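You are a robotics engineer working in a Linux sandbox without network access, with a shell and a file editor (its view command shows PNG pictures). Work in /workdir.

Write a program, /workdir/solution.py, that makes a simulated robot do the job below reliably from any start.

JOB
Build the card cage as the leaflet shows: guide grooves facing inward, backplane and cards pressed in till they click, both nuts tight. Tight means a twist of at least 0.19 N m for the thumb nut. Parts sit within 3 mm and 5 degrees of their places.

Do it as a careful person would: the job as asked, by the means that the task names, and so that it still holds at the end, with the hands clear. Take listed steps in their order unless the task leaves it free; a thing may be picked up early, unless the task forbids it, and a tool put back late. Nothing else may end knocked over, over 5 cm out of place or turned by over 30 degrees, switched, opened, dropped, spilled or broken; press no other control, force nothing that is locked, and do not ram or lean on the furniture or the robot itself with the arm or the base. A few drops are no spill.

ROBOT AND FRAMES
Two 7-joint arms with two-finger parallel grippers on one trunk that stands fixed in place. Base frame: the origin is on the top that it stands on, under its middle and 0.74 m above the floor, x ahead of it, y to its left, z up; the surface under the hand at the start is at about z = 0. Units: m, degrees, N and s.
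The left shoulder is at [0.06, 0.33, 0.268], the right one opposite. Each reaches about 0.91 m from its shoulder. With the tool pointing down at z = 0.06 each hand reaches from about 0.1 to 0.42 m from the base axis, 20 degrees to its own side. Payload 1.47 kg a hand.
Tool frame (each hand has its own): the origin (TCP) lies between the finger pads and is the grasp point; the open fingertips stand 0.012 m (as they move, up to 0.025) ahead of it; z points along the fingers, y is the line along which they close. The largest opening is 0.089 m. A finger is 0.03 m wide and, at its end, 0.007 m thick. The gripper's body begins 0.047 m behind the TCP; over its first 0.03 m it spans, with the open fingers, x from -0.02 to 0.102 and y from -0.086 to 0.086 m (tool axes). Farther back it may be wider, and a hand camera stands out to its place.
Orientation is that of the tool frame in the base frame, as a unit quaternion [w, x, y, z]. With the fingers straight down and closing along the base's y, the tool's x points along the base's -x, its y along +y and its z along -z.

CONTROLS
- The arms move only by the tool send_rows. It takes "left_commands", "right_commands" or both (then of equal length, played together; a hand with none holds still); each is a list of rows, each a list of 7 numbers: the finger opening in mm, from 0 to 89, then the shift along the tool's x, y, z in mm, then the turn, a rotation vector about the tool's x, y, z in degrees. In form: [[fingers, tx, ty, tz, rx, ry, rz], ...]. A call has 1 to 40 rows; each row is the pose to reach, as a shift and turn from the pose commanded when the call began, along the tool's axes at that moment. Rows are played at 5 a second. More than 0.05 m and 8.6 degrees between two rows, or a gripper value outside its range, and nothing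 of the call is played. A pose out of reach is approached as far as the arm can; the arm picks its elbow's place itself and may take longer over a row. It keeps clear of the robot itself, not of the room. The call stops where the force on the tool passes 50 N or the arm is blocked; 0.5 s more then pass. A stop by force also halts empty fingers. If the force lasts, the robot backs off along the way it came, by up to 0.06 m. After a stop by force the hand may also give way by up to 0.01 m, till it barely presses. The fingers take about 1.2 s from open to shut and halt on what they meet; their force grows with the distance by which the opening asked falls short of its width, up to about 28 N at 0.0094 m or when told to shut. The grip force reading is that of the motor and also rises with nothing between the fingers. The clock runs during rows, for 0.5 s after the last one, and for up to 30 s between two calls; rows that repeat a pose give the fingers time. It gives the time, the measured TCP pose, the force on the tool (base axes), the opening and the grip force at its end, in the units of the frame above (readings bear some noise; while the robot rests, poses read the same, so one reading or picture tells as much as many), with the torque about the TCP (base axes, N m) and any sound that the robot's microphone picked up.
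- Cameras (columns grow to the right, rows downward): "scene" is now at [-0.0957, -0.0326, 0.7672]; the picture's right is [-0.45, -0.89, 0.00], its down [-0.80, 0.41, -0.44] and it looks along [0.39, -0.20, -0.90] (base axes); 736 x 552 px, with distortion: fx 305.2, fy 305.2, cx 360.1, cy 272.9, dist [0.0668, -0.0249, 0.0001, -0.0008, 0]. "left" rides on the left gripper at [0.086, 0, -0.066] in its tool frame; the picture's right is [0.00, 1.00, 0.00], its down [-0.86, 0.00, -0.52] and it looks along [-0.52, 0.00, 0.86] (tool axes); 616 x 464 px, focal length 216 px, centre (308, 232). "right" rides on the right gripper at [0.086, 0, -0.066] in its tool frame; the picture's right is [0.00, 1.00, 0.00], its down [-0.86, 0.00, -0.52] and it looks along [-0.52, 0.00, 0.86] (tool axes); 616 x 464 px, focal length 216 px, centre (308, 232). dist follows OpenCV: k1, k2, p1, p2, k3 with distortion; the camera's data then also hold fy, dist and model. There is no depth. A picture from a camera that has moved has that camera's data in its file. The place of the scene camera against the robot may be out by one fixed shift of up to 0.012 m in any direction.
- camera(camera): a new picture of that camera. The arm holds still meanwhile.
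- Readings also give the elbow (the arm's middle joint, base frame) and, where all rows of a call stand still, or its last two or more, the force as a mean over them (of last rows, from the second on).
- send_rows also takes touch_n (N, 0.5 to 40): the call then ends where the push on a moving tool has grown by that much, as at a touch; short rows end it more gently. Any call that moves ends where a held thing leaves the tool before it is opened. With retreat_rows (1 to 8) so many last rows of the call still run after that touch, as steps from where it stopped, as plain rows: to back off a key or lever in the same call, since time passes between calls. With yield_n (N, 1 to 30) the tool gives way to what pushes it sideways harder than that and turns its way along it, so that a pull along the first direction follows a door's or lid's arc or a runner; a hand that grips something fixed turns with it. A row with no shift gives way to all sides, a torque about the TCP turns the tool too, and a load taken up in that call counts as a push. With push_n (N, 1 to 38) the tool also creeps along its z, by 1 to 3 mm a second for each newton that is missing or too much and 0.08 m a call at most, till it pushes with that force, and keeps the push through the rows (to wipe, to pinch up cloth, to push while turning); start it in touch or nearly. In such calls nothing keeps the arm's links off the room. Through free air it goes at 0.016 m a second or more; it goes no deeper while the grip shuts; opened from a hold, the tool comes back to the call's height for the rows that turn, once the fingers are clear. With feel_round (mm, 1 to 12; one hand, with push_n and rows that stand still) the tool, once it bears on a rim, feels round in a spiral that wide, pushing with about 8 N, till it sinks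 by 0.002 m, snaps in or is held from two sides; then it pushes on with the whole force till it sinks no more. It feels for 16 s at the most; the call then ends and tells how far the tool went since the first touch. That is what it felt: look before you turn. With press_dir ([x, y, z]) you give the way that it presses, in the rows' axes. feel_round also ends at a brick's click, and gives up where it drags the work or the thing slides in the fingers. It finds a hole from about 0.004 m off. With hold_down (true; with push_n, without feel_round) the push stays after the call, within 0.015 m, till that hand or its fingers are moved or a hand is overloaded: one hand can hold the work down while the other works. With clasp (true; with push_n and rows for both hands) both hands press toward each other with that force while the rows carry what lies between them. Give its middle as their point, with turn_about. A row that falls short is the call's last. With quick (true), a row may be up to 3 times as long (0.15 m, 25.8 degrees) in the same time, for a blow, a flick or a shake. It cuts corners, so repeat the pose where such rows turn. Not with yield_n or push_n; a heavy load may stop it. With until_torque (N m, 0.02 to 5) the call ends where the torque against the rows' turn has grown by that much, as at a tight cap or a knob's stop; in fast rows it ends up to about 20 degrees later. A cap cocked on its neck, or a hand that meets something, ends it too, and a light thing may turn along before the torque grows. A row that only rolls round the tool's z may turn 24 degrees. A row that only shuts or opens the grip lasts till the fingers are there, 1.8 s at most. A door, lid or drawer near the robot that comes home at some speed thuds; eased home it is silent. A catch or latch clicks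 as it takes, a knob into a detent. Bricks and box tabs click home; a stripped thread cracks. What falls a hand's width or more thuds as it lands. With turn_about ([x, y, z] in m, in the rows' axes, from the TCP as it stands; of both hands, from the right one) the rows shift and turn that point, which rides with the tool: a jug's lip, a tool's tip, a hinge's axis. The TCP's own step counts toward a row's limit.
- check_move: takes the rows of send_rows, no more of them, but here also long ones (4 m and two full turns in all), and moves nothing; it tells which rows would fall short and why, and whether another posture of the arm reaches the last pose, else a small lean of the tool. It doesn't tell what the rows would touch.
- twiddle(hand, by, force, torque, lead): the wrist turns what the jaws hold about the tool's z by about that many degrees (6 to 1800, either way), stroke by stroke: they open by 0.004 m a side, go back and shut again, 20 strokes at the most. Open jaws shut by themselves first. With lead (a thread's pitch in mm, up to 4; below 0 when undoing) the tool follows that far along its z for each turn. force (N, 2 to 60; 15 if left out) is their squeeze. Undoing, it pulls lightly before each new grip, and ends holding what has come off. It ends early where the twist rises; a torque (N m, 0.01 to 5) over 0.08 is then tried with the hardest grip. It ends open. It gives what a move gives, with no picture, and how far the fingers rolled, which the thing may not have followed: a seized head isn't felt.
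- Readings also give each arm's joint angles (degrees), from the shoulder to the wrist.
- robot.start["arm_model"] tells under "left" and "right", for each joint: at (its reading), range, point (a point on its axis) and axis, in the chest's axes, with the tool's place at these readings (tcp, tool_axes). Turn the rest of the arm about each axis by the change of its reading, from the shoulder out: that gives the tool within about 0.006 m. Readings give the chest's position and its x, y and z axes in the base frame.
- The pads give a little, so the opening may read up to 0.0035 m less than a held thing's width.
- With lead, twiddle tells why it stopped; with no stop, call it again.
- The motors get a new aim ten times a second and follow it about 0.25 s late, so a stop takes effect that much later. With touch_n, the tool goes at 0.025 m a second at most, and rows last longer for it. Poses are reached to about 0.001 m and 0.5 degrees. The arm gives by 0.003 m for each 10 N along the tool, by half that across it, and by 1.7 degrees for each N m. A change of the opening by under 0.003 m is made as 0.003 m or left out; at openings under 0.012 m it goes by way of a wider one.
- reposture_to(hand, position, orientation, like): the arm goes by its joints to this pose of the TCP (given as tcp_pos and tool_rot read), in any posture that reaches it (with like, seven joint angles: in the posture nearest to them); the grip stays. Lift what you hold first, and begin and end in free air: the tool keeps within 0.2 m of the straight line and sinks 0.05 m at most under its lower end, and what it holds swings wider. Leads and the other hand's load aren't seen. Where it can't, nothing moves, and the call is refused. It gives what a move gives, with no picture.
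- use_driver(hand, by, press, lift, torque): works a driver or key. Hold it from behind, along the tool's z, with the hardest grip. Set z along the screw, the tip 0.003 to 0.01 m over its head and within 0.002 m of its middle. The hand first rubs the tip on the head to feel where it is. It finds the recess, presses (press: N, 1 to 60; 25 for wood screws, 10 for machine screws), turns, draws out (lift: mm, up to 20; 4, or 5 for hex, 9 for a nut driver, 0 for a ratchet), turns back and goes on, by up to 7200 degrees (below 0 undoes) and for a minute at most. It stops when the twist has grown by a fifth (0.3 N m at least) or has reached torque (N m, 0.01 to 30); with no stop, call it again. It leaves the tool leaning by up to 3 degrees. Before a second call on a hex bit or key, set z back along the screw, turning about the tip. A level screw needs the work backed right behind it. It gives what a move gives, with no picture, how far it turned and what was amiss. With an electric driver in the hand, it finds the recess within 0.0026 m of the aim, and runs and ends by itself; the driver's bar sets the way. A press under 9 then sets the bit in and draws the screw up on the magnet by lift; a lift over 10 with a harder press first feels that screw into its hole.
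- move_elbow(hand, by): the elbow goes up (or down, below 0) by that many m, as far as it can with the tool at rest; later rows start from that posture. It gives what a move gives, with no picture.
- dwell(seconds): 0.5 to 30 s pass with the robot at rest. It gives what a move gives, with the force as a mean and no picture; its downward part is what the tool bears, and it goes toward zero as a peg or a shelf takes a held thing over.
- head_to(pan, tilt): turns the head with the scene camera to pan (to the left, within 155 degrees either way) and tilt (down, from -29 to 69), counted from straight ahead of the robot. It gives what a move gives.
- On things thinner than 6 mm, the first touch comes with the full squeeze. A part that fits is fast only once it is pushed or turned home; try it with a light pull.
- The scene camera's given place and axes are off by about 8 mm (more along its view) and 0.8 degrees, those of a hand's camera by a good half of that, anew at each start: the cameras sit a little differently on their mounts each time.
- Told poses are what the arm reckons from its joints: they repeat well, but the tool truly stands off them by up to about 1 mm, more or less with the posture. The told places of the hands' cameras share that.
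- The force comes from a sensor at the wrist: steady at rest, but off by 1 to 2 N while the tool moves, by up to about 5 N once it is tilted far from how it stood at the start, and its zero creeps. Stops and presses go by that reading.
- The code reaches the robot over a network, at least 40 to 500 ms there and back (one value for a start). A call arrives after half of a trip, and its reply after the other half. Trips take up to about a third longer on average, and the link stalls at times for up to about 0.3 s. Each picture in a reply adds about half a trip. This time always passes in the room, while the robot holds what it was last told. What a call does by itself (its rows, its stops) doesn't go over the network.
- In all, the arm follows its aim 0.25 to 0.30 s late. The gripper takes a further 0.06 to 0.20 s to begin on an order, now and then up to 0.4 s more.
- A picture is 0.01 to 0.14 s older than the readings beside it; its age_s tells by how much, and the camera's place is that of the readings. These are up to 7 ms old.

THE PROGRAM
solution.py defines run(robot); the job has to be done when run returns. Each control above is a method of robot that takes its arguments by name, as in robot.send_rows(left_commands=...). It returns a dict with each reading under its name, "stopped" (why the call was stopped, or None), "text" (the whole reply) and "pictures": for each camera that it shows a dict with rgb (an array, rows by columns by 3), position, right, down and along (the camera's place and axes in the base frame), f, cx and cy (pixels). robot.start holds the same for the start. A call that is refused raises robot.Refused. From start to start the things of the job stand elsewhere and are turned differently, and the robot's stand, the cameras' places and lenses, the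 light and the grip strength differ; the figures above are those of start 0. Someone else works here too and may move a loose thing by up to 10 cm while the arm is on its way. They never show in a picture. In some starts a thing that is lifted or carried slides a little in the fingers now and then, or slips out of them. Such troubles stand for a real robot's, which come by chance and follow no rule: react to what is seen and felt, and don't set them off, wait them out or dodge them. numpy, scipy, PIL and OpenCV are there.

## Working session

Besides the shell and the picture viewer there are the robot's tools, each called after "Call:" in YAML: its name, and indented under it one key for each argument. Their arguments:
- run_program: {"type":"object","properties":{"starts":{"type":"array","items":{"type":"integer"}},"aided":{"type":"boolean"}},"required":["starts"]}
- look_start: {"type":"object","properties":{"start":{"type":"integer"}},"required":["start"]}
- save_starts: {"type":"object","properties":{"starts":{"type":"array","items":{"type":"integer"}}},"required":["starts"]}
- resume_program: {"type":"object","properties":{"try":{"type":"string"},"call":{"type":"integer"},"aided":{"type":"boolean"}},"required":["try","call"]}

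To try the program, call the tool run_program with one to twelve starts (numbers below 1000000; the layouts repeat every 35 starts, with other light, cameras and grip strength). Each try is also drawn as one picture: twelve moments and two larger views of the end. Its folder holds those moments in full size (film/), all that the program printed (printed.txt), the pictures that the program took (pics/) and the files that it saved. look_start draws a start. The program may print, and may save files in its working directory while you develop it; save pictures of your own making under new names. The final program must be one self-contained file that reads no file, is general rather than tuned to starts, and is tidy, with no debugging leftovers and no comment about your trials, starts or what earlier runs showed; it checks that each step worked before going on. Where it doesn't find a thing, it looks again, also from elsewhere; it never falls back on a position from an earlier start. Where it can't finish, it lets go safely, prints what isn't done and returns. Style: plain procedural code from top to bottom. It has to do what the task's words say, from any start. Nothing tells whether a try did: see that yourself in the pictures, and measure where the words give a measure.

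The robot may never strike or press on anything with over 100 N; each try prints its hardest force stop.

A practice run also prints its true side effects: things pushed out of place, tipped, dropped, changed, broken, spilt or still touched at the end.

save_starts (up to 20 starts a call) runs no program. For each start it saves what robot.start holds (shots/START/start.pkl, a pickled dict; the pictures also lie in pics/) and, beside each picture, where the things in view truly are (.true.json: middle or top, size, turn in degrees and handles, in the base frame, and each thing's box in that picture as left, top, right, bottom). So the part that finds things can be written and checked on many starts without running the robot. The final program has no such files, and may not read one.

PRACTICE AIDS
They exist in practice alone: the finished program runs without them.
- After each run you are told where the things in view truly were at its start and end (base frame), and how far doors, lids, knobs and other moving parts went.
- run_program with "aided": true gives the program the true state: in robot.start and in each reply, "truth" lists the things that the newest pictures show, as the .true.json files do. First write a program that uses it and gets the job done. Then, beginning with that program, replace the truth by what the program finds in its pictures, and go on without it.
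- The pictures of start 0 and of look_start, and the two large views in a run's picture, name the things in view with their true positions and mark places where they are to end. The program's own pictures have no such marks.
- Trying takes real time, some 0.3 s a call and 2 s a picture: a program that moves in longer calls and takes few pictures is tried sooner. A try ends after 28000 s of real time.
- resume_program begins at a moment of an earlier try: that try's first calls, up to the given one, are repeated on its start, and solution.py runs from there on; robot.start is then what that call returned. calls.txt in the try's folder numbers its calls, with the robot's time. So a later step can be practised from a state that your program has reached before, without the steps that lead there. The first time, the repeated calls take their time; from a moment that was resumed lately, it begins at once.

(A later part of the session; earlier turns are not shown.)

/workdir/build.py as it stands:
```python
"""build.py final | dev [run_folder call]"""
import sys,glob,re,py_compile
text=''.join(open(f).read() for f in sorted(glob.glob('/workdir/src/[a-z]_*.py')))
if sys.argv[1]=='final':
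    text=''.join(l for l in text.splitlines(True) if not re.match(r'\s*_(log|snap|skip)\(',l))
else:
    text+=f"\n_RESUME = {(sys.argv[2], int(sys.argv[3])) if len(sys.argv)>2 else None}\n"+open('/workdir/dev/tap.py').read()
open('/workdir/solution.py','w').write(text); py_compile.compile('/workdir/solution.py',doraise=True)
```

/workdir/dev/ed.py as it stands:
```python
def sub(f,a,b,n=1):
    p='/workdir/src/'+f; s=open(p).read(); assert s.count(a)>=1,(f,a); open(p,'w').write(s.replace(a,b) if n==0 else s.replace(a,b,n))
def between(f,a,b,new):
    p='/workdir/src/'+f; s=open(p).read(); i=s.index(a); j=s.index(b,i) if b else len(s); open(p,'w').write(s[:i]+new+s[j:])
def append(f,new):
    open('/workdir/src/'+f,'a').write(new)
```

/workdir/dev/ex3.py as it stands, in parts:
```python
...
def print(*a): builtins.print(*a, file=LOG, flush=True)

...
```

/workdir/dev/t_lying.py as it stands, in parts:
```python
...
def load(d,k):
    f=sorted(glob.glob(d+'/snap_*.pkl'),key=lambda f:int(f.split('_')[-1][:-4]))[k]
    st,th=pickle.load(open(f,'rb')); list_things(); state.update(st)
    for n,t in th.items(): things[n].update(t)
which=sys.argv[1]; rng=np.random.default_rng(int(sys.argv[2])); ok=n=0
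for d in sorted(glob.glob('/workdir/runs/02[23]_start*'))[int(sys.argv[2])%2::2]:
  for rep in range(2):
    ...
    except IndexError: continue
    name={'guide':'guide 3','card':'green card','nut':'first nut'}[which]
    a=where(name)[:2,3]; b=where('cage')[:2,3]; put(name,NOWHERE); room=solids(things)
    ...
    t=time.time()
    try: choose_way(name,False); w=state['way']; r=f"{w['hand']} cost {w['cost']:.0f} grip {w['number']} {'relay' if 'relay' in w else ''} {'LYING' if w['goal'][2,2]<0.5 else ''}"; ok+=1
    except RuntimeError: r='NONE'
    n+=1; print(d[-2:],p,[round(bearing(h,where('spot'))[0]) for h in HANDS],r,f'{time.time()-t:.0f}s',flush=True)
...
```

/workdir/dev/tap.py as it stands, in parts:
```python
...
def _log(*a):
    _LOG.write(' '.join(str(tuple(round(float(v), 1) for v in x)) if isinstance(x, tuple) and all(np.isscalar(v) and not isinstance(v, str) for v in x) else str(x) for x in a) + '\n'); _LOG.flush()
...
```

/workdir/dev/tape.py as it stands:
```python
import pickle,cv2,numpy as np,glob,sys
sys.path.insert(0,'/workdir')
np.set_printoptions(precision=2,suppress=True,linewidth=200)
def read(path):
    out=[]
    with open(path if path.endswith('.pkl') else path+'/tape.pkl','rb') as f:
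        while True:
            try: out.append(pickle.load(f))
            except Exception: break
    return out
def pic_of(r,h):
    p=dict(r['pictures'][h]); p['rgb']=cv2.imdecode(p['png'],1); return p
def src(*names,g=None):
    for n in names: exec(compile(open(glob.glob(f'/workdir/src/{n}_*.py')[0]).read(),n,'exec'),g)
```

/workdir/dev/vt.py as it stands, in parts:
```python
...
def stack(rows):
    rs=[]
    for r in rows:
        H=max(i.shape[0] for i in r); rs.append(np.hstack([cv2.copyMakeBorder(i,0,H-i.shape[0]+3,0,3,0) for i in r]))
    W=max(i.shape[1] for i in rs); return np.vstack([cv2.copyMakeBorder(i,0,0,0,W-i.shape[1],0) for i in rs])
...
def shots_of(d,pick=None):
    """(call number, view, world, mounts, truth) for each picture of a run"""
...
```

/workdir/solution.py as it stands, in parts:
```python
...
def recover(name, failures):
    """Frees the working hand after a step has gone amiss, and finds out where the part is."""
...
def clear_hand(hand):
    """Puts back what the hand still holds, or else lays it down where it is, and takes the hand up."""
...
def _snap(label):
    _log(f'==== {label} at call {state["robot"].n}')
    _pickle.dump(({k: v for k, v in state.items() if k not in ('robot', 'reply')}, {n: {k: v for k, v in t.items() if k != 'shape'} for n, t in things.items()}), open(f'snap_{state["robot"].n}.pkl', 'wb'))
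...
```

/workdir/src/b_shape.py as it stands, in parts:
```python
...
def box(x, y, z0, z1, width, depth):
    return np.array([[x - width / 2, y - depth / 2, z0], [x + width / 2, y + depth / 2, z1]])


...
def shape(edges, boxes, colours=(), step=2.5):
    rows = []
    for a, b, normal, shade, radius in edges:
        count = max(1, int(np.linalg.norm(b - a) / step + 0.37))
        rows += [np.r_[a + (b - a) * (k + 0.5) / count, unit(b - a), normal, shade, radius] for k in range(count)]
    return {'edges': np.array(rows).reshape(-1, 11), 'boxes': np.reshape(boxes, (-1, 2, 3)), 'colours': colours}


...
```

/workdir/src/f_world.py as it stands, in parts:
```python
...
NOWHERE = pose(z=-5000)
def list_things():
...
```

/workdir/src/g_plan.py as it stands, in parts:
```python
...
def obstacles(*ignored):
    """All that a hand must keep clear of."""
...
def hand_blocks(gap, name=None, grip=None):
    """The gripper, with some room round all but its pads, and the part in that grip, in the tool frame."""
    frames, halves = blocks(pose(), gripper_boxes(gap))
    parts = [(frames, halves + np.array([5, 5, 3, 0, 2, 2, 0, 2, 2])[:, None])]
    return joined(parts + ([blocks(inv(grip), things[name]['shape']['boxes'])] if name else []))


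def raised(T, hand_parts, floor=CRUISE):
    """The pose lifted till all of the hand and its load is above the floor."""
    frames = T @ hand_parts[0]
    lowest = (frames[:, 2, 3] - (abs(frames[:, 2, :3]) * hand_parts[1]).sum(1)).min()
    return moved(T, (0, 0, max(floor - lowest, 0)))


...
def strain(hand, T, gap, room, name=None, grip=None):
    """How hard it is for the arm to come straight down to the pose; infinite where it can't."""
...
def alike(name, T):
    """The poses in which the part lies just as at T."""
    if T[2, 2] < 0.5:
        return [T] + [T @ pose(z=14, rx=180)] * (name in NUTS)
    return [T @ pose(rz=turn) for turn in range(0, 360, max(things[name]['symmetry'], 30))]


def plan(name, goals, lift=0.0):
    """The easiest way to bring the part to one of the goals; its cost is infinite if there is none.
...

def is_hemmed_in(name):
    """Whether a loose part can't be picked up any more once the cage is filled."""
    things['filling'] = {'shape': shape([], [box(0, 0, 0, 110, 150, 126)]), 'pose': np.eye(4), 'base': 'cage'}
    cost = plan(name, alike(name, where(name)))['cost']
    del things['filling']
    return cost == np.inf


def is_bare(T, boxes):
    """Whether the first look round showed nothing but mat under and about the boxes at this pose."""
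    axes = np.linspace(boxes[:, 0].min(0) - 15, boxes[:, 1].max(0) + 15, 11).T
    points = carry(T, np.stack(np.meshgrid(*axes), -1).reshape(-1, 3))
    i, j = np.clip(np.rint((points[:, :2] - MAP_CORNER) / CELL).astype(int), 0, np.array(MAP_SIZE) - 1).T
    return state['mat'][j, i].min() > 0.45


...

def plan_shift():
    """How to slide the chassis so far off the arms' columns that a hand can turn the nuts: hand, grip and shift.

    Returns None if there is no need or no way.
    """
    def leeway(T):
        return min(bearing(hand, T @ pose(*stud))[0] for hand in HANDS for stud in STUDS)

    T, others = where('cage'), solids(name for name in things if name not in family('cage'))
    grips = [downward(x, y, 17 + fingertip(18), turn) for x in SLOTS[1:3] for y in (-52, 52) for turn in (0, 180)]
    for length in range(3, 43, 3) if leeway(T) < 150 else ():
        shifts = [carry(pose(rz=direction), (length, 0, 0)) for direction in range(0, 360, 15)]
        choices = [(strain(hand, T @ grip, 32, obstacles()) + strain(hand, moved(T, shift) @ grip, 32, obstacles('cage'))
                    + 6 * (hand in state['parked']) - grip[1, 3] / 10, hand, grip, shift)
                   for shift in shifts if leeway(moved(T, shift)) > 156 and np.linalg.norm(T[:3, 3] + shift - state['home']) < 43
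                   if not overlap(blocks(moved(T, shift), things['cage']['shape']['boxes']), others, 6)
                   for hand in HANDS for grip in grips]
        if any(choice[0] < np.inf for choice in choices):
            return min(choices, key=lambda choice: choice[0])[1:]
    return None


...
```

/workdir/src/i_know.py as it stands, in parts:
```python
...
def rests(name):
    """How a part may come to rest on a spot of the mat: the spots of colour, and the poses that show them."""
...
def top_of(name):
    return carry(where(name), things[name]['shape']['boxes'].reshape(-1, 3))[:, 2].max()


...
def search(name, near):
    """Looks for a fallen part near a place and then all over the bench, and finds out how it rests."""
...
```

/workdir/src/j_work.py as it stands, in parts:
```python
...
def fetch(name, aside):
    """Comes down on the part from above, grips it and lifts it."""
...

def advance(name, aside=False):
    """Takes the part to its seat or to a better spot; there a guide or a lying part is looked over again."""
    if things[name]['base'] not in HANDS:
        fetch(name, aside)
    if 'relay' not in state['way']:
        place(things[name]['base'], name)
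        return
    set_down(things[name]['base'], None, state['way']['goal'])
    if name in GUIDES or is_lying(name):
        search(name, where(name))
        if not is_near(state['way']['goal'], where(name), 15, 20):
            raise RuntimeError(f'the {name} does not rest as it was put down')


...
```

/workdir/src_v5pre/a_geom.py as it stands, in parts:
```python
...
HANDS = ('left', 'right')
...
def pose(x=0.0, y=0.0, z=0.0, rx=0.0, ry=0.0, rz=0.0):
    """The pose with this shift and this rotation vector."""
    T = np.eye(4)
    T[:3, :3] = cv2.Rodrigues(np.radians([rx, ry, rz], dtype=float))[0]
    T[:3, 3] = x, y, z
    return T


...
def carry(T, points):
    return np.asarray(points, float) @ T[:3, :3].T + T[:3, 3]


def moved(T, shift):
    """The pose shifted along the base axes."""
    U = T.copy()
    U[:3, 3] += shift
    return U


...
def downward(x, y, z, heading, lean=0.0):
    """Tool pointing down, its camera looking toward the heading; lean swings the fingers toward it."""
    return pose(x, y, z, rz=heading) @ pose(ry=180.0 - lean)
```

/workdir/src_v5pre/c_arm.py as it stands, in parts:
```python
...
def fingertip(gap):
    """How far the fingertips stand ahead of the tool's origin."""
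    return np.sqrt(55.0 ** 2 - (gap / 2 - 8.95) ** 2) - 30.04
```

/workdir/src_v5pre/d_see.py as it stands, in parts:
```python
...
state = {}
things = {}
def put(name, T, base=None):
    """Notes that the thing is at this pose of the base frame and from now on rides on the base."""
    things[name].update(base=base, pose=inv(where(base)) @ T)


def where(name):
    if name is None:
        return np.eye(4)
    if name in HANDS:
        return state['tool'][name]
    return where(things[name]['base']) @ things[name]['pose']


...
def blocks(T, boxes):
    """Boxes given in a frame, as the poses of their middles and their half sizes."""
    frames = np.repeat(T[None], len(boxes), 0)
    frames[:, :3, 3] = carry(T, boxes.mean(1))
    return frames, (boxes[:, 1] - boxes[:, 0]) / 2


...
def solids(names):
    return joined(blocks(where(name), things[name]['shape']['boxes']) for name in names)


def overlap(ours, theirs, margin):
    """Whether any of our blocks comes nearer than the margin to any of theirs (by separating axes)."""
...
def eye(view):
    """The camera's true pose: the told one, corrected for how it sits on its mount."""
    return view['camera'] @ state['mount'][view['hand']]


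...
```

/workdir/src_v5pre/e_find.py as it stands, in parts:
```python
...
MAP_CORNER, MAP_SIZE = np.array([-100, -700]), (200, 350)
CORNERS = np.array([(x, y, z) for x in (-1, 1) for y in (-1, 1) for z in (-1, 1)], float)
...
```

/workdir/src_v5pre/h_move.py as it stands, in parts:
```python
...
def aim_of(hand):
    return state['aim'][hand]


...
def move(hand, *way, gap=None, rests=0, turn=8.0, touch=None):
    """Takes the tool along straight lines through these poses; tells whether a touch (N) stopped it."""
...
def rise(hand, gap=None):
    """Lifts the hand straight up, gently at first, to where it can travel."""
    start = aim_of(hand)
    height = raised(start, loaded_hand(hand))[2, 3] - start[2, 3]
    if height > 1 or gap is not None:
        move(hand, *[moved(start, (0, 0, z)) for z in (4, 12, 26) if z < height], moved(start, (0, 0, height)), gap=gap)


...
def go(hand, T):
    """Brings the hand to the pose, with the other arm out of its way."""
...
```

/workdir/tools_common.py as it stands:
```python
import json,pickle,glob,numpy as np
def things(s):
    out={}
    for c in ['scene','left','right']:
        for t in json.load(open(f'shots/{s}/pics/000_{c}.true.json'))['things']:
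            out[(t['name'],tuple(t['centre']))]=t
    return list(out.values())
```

View /tmp/o.png

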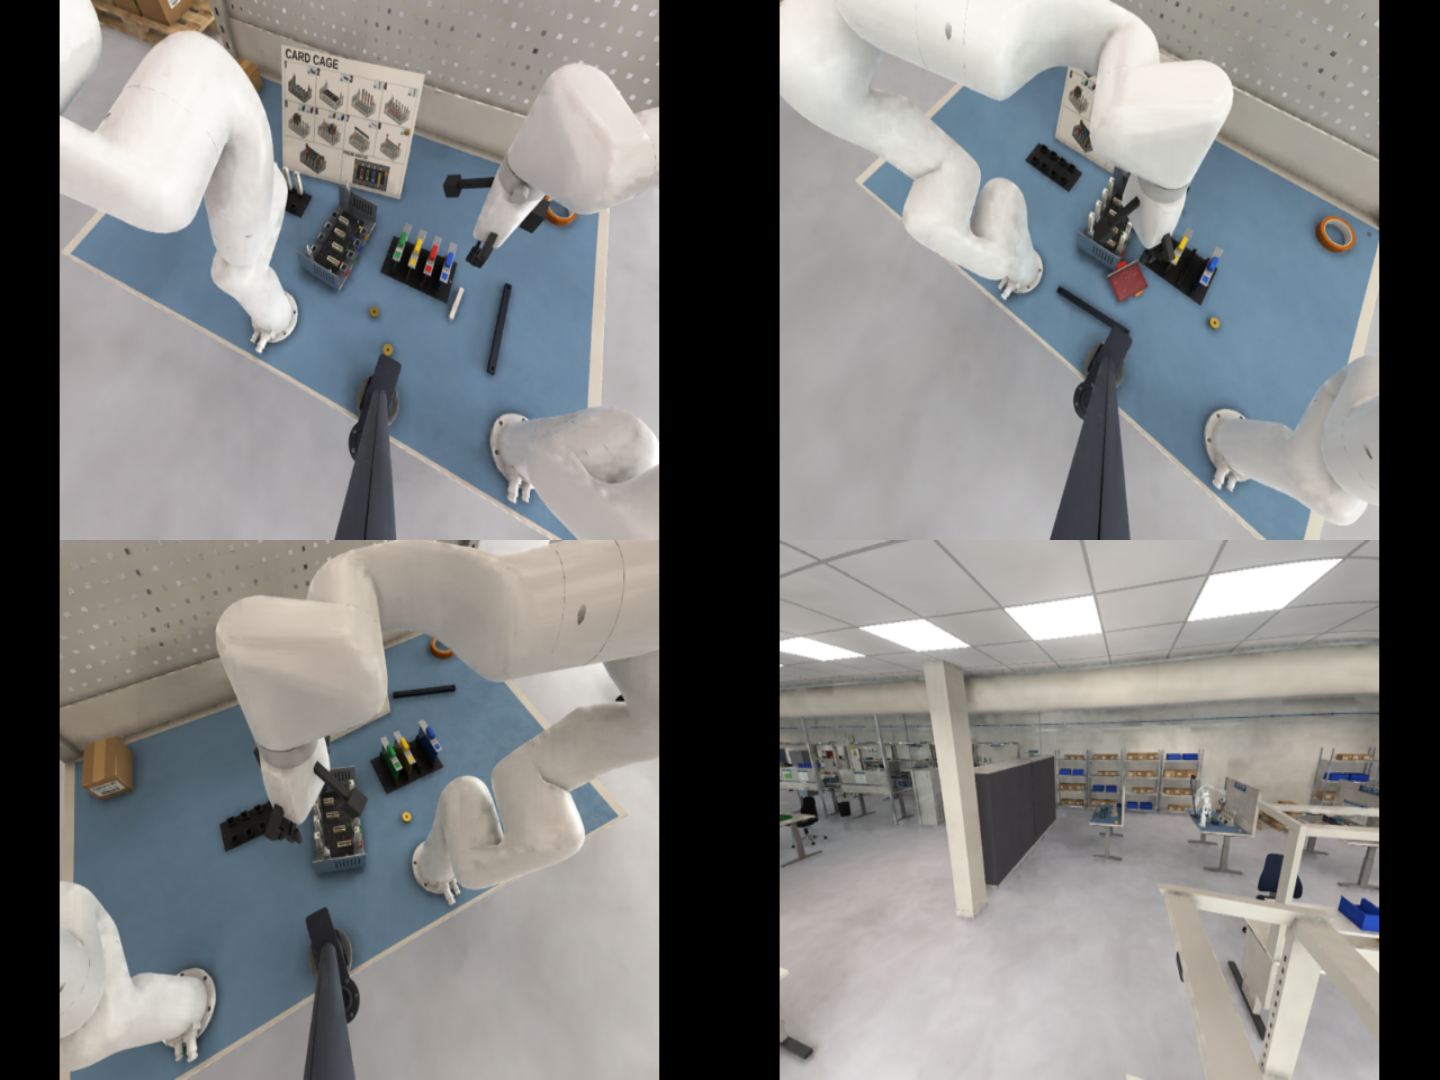

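```bash
cd /workdir && cat > /tmp/d4.py <<'E'
import sys; sys.path.insert(0,'/workdir/dev')
from vt import *
import re
ims=[]
for s in (12,20):
    d=f'/workdir/runs/027_start{s}'; L=open(d+'/log.txt').read().split('\n')
    k=next(i for i,l in enumerate(L) if l.startswith('DROPPED red'))
    calls=[int(m[1]) for l in L[k:] for m in [re.match(r'  \[(\d+)\] camera',l)] if m][6:13]
    print(s,[l[:150] for l in L[k:k+120] if l.startswith(('   rest','FOUND','LOST'))][:6])
    S=shots_of(d,lambda k,r:k in calls)
    for x in S:
        tr=x['truth']; tr=tr['things'] if isinstance(tr,dict) else tr
        t=[t for t in tr if t['name']=='red card']
    print(t)
    ims.append([x['view']['rgb'][::-1,::-1,::-1].copy() for x in (S[0],S[1],S[4])])
cv2.imwrite('/tmp/o.png',cv2.resize(stack(ims),None,fx=.8,fy=.8))
E
python3 /tmp/d4.py
```

```text
12 ['LOST red card [ 149.45 -585.07  141.12    7.01    1.69 -162.78]', '   rest red card [0.34 0.28] [ 169.45 -757.07    0.  ]', '   rest red card [0.31 0.3 ] [ 688.9  -752.01  125.  ]', '   rest red card [0.26 0.28] [ 688.9  -752.01 -170.  ]', '   rest red card [0.33 0.33] [ 688.9  -752.01  160.  ]', '   rest red card [0.29 0.25] [ 692.9  -752.01   95.  ]']
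[{'name': 'red card', 'centre': [0.199, -0.759, 0.049], 'size': [0.02, 0.108, 0.097], 'yaw': -178.0, 'tilt': 180, 'foot_top_z': [0.0, 0.097]}]
20 ['LOST red card [ 572.44  381.38  142.34    4.17    3.76 -100.62]', '   rest red card [0.81 0.8 ] [580.44 269.38 -40.  ]', '   rest red card [0.2  0.17] [576.44 269.38  35.  ]', '   rest red card [0.12 0.13] [580.44 273.38  80.  ]', '   rest red card [0.2  0.21] [ 576.44  269.38 -115.  ]', '   rest red card [0.15 0.25] [ 576.44  269.38 -155.  ]']
[{'name': 'red card', 'centre': [0.577, 0.268, 0.009], 'size': [0.02, 0.108, 0.097], 'yaw': -41.0, 'tilt': 88, 'foot_top_z': [-0.003, 0.021]}]
```

View /tmp/o.png

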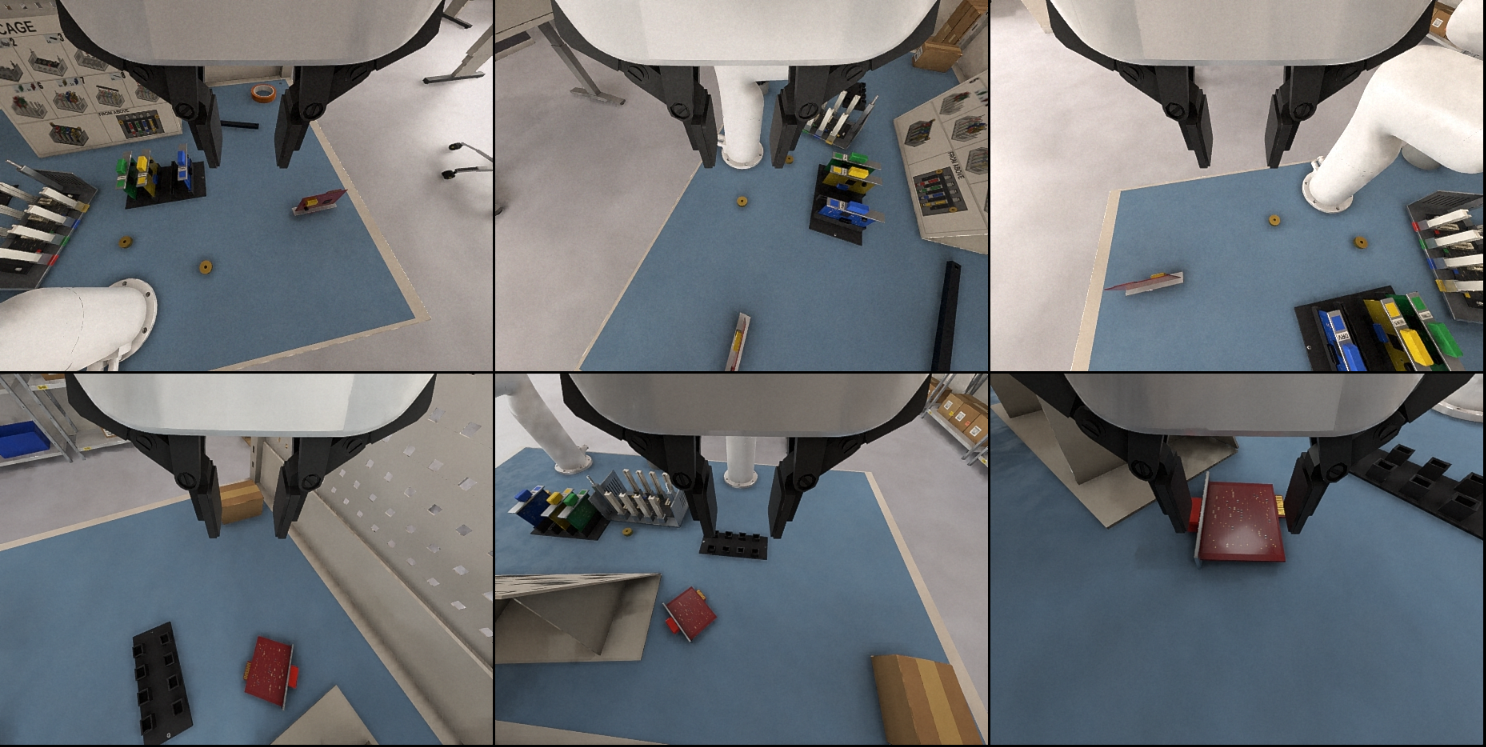

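```bash
cd /workdir && python3 - <<'E'
import sys; sys.path.insert(0,'dev')
from ed import *
between('g_plan.py','def is_hemmed_in','def is_bare','''def can_be_taken(name):
    return plan(name, alike(name, where(name)))['cost'] < np.inf


def is_hemmed_in(name):
    """Whether a loose part can't be picked up any more once the cage is filled."""
    things['filling'] = {'shape': shape([], [box(0, 0, 0, 110, 150, 126)]), 'pose': np.eye(4), 'base': 'cage'}
    free = can_be_taken(name)
    del things['filling']
    return not free


''')
sub('g_plan.py','def plan_shift','''def plan_drag(name):
    """How to draw a part on its spot out to where it can be taken, with shut fingers on it: hand, pose and shift."""
    start, boxes, room = where('spot'), things[name]['shape']['boxes'], obstacles(name)
    others = solids(other for other in things if other != name)
    x, y, _ = carry(where(name), boxes[0].mean(0))
    presses = [downward(x, y, top_of(name) + fingertip(0), heading) for heading in range(0, 360, 15)]
    presses = [(hand, T) for hand in HANDS for T in presses if strain(hand, T, 0, room) < np.inf]
    for length in (40, 70, 100, 140, 180):
        choices = []
        for shift in [carry(pose(rz=direction), (length, 0, 0)) for direction in range(0, 360, 20)]:
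            shares = np.linspace(0, 1, length // 10 + 1)[1:]
            if not any(overlap(blocks(moved(where(name), k * shift), boxes), others, 8 * k - 1) for k in shares):
                put('spot', moved(start, 0.7 * shift))
                if is_bare(moved(where(name), 0.3 * shift), 0.5 * boxes) and can_be_taken(name):
                    choices += [(max(strain(hand, moved(T, k * shift), 0, room) for k in (0, 0.5, 1)), hand, T, shift)
                                for hand, T in presses]
                put('spot', start)
        if any(choice[0] < np.inf for choice in choices):
            return min(choices, key=lambda choice: choice[0])[1:]
    raise RuntimeError(f'no hand can get at the {name}')


def plan_shift''')
sub('j_work.py','def advance','''def draw_out(name):
    """Presses the shut fingers lightly on a fallen part and slides it into the open."""
    hand, T, shift = plan_drag(name)
    _log('DRAG', name, hand, shift)
    go(hand, raised(T, hand_blocks(0)))
    move(hand, gap=0)
    move(hand, moved(T, (0, 0, 8)))
    if move(hand, moved(T, (0, 0, 6 - top_of(name))), touch=3):
        T = moved(aim_of(hand), (0, 0, -1.2))
        move(hand, *[moved(T, share * shift) for share in np.linspace(0, 1, 25)], rests=1)
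    rise(hand)
    move(hand, gap=39)
    search(name, moved(where(name), shift))


def advance''')
sub('j_work.py','''    if things[name]['base'] not in HANDS:
        fetch(name, aside)''','''    if things[name]['base'] == 'spot' and not can_be_taken(name):
        draw_out(name)
    if things[name]['base'] not in HANDS:
        fetch(name, aside)''')
s=open('dev/t_lying.py').read()
s=s.replace("    try: choose_way","    pre=''\n    try:\n        if not can_be_taken(name): h,T,sh=plan_drag(name); put('spot',moved(where('spot'),sh)); pre=f'DRAG {sh[:2].round()} '\n        choose_way").replace("r=f\"{w['hand']}","r=pre+f\"{w['hand']}").replace("except RuntimeError: r='NONE'","except RuntimeError as e: r=pre+'NONE '+str(e)[8:20]")
open('dev/t_lying.py','w').write(s)
E
(python3 dev/t_lying.py guide 0 > /tmp/l0.txt & python3 dev/t_lying.py card 1 > /tmp/l1.txt; wait); grep -E "DRAG|NONE| of " /tmp/l0.txt /tmp/l1.txt
```

```text
/tmp/l0.txt:39 [459.4 403.9] [446, 855] DRAG [40.  0.] left cost 114 grip 6 relay LYING 3s
/tmp/l0.txt:42 [423.9 550.4] [425, 953] NONE can get at t 1s
/tmp/l0.txt:45 [176.  360.8] [120, 700] NONE can get at t 1s
/tmp/l0.txt:47 [138.6 -13.6] [353, 326] NONE can get at t 1s
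/tmp/l0.txt:56 [167.  294.2] [113, 633] NONE can get at t 0s
/tmp/l0.txt:guide 20 of 24
/tmp/l1.txt:40 [384.6 277.2] [368, 695] DRAG [ 38. -14.] NONE can bring th 2s
/tmp/l1.txt:40 [146.6 180.8] [173, 518] NONE can get at t 0s
/tmp/l1.txt:46 [ 227.8 -165.5] [526, 199] DRAG [-38. -14.] NONE can bring th 3s
/tmp/l1.txt:48 [194.3 182.1] [235, 493] DRAG [  7. -39.] left cost 60 grip 1   2s
/tmp/l1.txt:48 [460.4 150.8] [439, 626] NONE can get at t 0s
/tmp/l1.txt:51 [ 425.5 -174.2] [686, 387] DRAG [ 12. -69.] right cost 80 grip 3 relay LYING 1s
/tmp/l1.txt:51 [ 330.4 -253.6] [643, 281] NONE can get at t 0s
/tmp/l1.txt:53 [183.4 152.7] [241, 510] DRAG [40.  0.] left cost 125 grip 3 relay LYING 2s
/tmp/l1.txt:57 [197.1 310.2] [139, 655] NONE can get at t 0s
/tmp/l1.txt:59 [227.8 422.3] [191, 771] NONE can bring th 8s
/tmp/l1.txt:59 [166.  178.8] [185, 520] NONE can get at t 0s
/tmp/l1.txt:61 [ 354.1 -367.5] [757, 296] NONE can bring th 6s
/tmp/l1.txt:61 [410.7 -88.8] [546, 426] NONE can get at t 0s
/tmp/l1.txt:63 [463.6  98.8] [465, 589] NONE can get at t 0s
/tmp/l1.txt:card 11 of 22
```

```bash
cd /workdir && cat > /tmp/d5.py <<'E'
import sys; sys.path.insert(0,'/workdir/dev')
from vt import *
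np.set_printoptions(precision=1,suppress=True,linewidth=200)
def load(d,k):
    f=sorted(glob.glob(d+'/snap_*.pkl'),key=lambda f:int(f.split('_')[-1][:-4]))[k]
    st,th=pickle.load(open(f,'rb')); list_things(); state.update(st)
    for n,t in th.items(): things[n].update(t)
def plot(name):
    im=cv2.resize((np.dstack([state['mat']]*3)*120).astype(np.uint8),None,fx=2,fy=2)
    for n in things:
        for F,h in zip(*solids([n])):
            p=(carry(F,CORNERS*h)[:,:2]-MAP_CORNER)/2
            cv2.polylines(im,[cv2.convexHull(p.astype(np.int32))],True,(0,0,255) if n==name else (0,255,0))
    return cv2.flip(im,0)
which=sys.argv[1]; rng=np.random.default_rng(int(sys.argv[2])); ims=[]
for d in sorted(glob.glob('/workdir/runs/02[23]_start*'))[int(sys.argv[2])%2::2]:
  for rep in range(2):
    try: load(d,{'guide':3,'card':10,'nut':14}[which])
    except IndexError: continue
    name={'guide':'guide 3','card':'green card','nut':'first nut'}[which]
    a=where(name)[:2,3]; b=where('cage')[:2,3]; put(name,NOWHERE); room=solids(things)
    poses=rests(name)[-1][1]
    for _ in range(1000):
        p=a+(b-a)*rng.uniform()+rng.normal(size=2)*90
        put('spot',pose(*p,0,rz=rng.uniform(0,360))); things[name].update(base='spot',pose=poses[rng.integers(len(poses))],tried=[])
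        if not overlap(solids([name]),room,2) and 60<p[0]<560: break
    if can_be_taken(name): continue
    try: plan_drag(name)
    except RuntimeError:
        x,y,_=carry(where(name),things[name]['shape']['boxes'][0].mean(0)); room=obstacles(name)
        n=sum(strain(h,downward(x,y,top_of(name)+fingertip(0),k),0,room)<np.inf for h in HANDS for k in range(0,360,15))
        im=plot(name); cv2.putText(im,f'{d[-2:]} {n}',(5,20),0,.7,(255,255,255)); ims.append(im)
cv2.imwrite(f'/tmp/o_{which}.png',stack([ims]))
E
(python3 /tmp/d5.py guide 0 & python3 /tmp/d5.py card 1; wait); python3 - <<'E'
import cv2,numpy as np
a,b=[cv2.imread(f'/tmp/o_{k}.png') for k in ('guide','card')]
W=max(a.shape[1],b.shape[1]); cv2.imwrite('/tmp/o.png',cv2.resize(np.vstack([cv2.copyMakeBorder(i,0,0,0,W-i.shape[1],0) for i in (a,b)]),None,fx=.6,fy=.6,interpolation=cv2.INTER_AREA))
E
```

```text
(no output)
```

View /tmp/o.png

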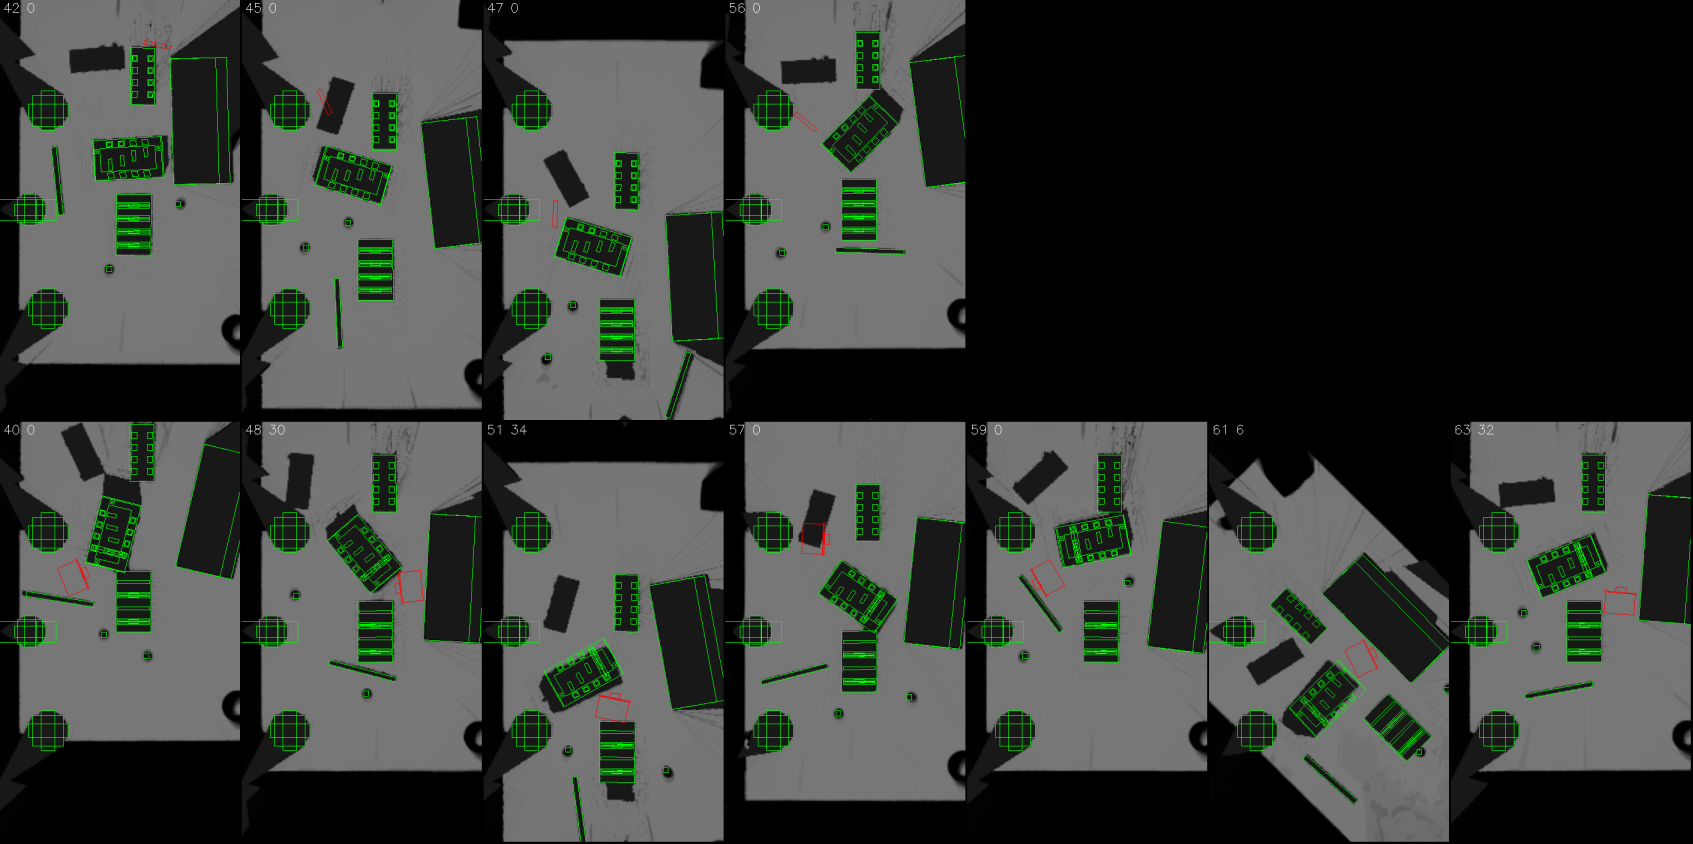

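```bash
cd /workdir && sed -i "s/^_DROPS = .*/_DROPS = {'backplane': 10, 'guide 1': 25, 'red card': 12, 'blue card': 15, 'yellow card': 8, 'first nut': 20, 'second nut': 25, 'bar': 12}/" dev/exp_drop2.py && cat >> dev/exp_drop2.py <<'E'
def attempt(step, name):
    _snap(name) if step is install else 0
    for failures in range(4):
        try:
            if failures: recover(name, failures)
            step(name); return True
        except RuntimeError as trouble:
            print(f'{name}: {str(trouble)[:60]}'); _log('TROUBLE', name, trouble)
            if 'no hand' in str(trouble) or 'not found' in str(trouble): break
    for h in set(HANDS) - state['parked']: clear_hand(h)
    if things[name]['base'] == 'spot': put(name, where(name))
    return name != 'backplane'
E
python3 build.py dev && cat dev/exp_drop2.py >> solution.py && python3 -m py_compile solution.py
```

```text
(no output)
```

Call:
run_program:
  starts: [1,32,33,34]
  aided: true

```text
start 1: the program ran to its end; ended at 261 s after 125 calls; force stops 0; side effects: none; picture: runs/028_start1/film.png
truly, at the start (base frame, m): cage chassis middle [0.308, 0.248, 0.064], turned -6.0 degrees; card guide middle [0.349, 0.555, 0.048], turned 90.0 degrees; card guide middle [0.349, 0.515, 0.048], turned 90.0 degrees; card guide middle [0.349, 0.475, 0.048], turned 90.0 degrees; card guide middle [0.349, 0.435, 0.048], turned 90.0 degrees; card guide middle [0.401, 0.555, 0.048], turned -90.0 degrees; card guide middle [0.401, 0.515, 0.048], turned -90.0 degrees; card guide middle [0.401, 0.475, 0.048], turned -90.0 degrees; card guide middle [0.401, 0.435, 0.048], turned -90.0 degrees; hold-down bar middle [0.289, -0.246, 0.006], turned 179.0 degrees; backplane middle [0.17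, 0.558, 0.008], turned -130.0 degrees; red card middle [0.345, -0.022, 0.053], turned -90.0 degrees; green card middle [0.345, 0.066, 0.053], turned -90.0 degrees; blue card middle [0.345, -0.066, 0.053], turned -90.0 degrees; yellow card middle [0.345, 0.022, 0.053], turned -90.0 degrees; thumb nut middle [0.111, 0.012, 0.007], turned 95.0 degrees
truly, at the end (base frame, m): cage chassis middle [0.308, 0.248, 0.064], turned -6.0 degrees; card guide middle [0.349, 0.435, 0.048], turned 90.0 degrees; card guide middle [0.401, 0.475, 0.048], turned -90.0 degrees; card guide middle [0.401, 0.435, 0.048], turned -90.0 degrees; hold-down bar middle [0.289, -0.246, 0.006], turned 179.0 degrees; backplane middle [0.221, -0.111, 0.052], turned 7.0 degrees; red card middle [0.345, -0.022, 0.053], turned -90.0 degrees; green card middle [0.345, 0.066, 0.053], turned -90.0 degrees; blue card middle [0.346, -0.064, 0.053], turned -90.0 degrees; yellow card middle [0.345, 0.022, 0.053], turned -90.0 degrees; thumb nut middle [0.111, 0.012, 0.007], turned 95.0 degrees; thumb nut middle [0.178, 0.078, 0.007], turned -12.0 degrees
backplane: dropped for the experiment
backplane: the backplane is not found
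not done: backplane, guide 1, guide 2, guide 3, guide 4, guide 5, guide 6, guide 7, guide 8, red card, green card, blue card, yellow card, bar, first nut, second nut

start 32: the program ran to its end; ended at 2412 s after 1159 calls; force stops 0; side effects: wj card driver was dropped, not set down; wj backplane was dropped, not set down; wj card sensor was dropped, not set down; wj card power was dropped, not set down; picture: runs/028_start32/film.png
truly, at the start (base frame, m): cage chassis middle [0.317, 0.222, 0.064], turned 160.0 degrees; card guide middle [0.349, 0.555, 0.048], turned 90.0 degrees; card guide middle [0.349, 0.515, 0.048], turned 90.0 degrees; card guide middle [0.349, 0.475, 0.048], turned 90.0 degrees; card guide middle [0.349, 0.435, 0.048], turned 90.0 degrees; card guide middle [0.401, 0.555, 0.048], turned -90.0 degrees; card guide middle [0.401, 0.515, 0.048], turned -90.0 degrees; card guide middle [0.401, 0.475, 0.048], turned -90.0 degrees; card guide middle [0.401, 0.435, 0.048], turned -90.0 degrees; hold-down bar middle [0.184, -0.169, 0.006], turned 71.0 degrees; backplane middle [0.19, 0.533, 0.008], turned 59.0 degrees; red card middle [0.345, -0.022, 0.053], turned -90.0 degrees; green card middle [0.345, 0.066, 0.053], turned -90.0 degrees; blue card middle [0.345, -0.066, 0.053], turned -90.0 degrees; yellow card middle [0.345, 0.022, 0.053], turned -90.0 degrees; thumb nut middle [0.397, -0.191, 0.007], turned -143.0 degrees
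truly, at the end (base frame, m): 
backplane: dropped for the experiment
guide 1: dropped for the experiment
red card: dropped for the experiment
red card: the right arm does not reach
red card: the red card is not found
blue card: dropped for the experiment
blue card: no hand can bring the blue card to its seat
yellow card: dropped for the experiment
yellow card: the yellow card is not found
bar: the fingers met something at the bar
bar: the fingers met something at the bar
bar: the fingers met something at the bar
bar: the fingers met something at the bar
first nut: dropped for the experiment
first nut: no hand can get at the first nut
second nut: dropped for the experiment
the cage is built

start 33: the program ran to its end; ended at 2372 s after 1097 calls; force stops 0; side effects: wj card sensor was dropped, not set down; wj card power was dropped, not set down; wj bar was dropped, not set down; wj backplane was dropped, not set down; wj card driver was dropped, not set down; picture: runs/028_start33/film.png
truly, at the start (base frame, m): cage chassis middle [0.35, 0.204, 0.064], turned 125.0 degrees; card guide middle [0.349, 0.505, 0.048], turned 90.0 degrees; card guide middle [0.349, 0.465, 0.048], turned 90.0 degrees; card guide middle [0.349, 0.425, 0.048], turned 90.0 degrees; card guide middle [0.349, 0.385, 0.048], turned 90.0 degrees; card guide middle [0.401, 0.505, 0.048], turned -90.0 degrees; card guide middle [0.401, 0.465, 0.048], turned -90.0 degrees; card guide middle [0.401, 0.425, 0.048], turned -90.0 degrees; card guide middle [0.401, 0.385, 0.048], turned -90.0 degrees; hold-down bar middle [0.179, -0.199, 0.006], turned -23.0 degrees; backplane middle [0.348, 0.643, 0.008], turned 37.0 degrees; red card middle [0.345, -0.072,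 0.053], turned -90.0 degrees; green card middle [0.345, 0.016, 0.053], turned -90.0 degrees; blue card middle [0.345, -0.116, 0.053], turned -90.0 degrees; yellow card middle [0.345, -0.028, 0.053], turned -90.0 degrees; thumb nut middle [0.084, 0.149, 0.007], turned 134.0 degrees
truly, at the end (base frame, m): 
backplane: stopped in row 5 (left hand): the held thing left the tool; 
backplane: dropped for the experiment
guide 1: dropped for the experiment
red card: dropped for the experiment
red card: reposture_to was refused: it found no way there; nothing mov
red card: reposture_to was refused: it found no way there; nothing mov
red card: reposture_to was refused: it found no way there; nothing mov
blue card: dropped for the experiment
yellow card: dropped for the experiment
bar: dropped for the experiment
bar: the bar is not found
first nut: the first nut is not where it was
first nut: dropped for the experiment
first nut: no hand can bring the first nut to its seat
second nut: dropped for the experiment
the cage is built

start 34: the program ran to its end; ended at 1622 s after 657 calls; force stops 0; side effects: wj card power was dropped, not set down; wj card driver was dropped, not set down; wj card sensor was dropped, not set down; wj backplane was dropped, not set down; picture: runs/028_start34/film.png
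truly, at the start (base frame, m): cage chassis middle [0.225, -0.155, 0.064], turned 37.0 degrees; card guide middle [0.349, 0.155, 0.048], turned 90.0 degrees; card guide middle [0.349, 0.115, 0.048], turned 90.0 degrees; card guide middle [0.349, 0.075, 0.048], turned 90.0 degrees; card guide middle [0.349, 0.035, 0.048], turned 90.0 degrees; card guide middle [0.401, 0.155, 0.048], turned -90.0 degrees; card guide middle [0.401, 0.115, 0.048], turned -90.0 degrees; card guide middle [0.401, 0.075, 0.048], turned -90.0 degrees; card guide middle [0.401, 0.035, 0.048], turned -90.0 degrees; hold-down bar middle [0.161, -0.543, 0.006], turned 71.0 degrees; backplane middle [0.142, 0.092, 0.008], turned -66.0 degrees; red card middle [0.345, -0.422, 0.053], turned -90.0 degrees; green card middle [0.345, -0.334, 0.053], turned -90.0 degrees; blue card middle [0.345, -0.466, 0.053], turned -90.0 degrees; yellow card middle [0.345, -0.378, 0.053], turned -90.0 degrees; thumb nut middle [0.284, -0.616, 0.007], turned 150.0 degrees
truly, at the end (base frame, m): cage chassis middle [0.225, -0.155, 0.064], turned 37.0 degrees; card guide middle [0.241, -0.077, 0.053], turned 37.0 degrees; card guide middle [0.21, -0.101, 0.053], turned 37.0 degrees; card guide middle [0.177, -0.126, 0.053], turned 37.0 degrees; card guide middle [0.146, -0.15, 0.053], turned 37.0 degrees; card guide middle [0.304, -0.16, 0.053], turned -143.0 degrees; card guide middle [0.273, -0.184, 0.053], turned -143.0 degrees; card guide middle [0.241, -0.209, 0.053], turned -143.0 degrees; card guide middle [0.209, -0.233, 0.053], turned -143.0 degrees; hold-down bar middle [0.207, -0.13, 0.109], turned -143.0 degrees; backplane middle [0.225, -0.155, 0.022], turned 37.0 degrees; green card middle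 [0.209, -0.167, 0.07], turned 37.0 degrees; yellow card middle [0.208, 0.144, 0.007], turned -34.0 degrees; thumb nut middle [0.29, -0.068, 0.122], turned -128.0 degrees; thumb nut middle [0.124, -0.194, 0.122], turned 34.0 degrees; leaflet middle [0.578, -0.048, 0.133], turned -93.0 degrees
backplane: dropped for the experiment
guide 1: dropped for the experiment
red card: dropped for the experiment
red card: no hand can bring the red card to its seat
blue card: dropped for the experiment
blue card: no hand can bring the blue card to its seat
yellow card: dropped for the experiment
yellow card: no hand can bring the yellow card to its seat
the cage is built
```

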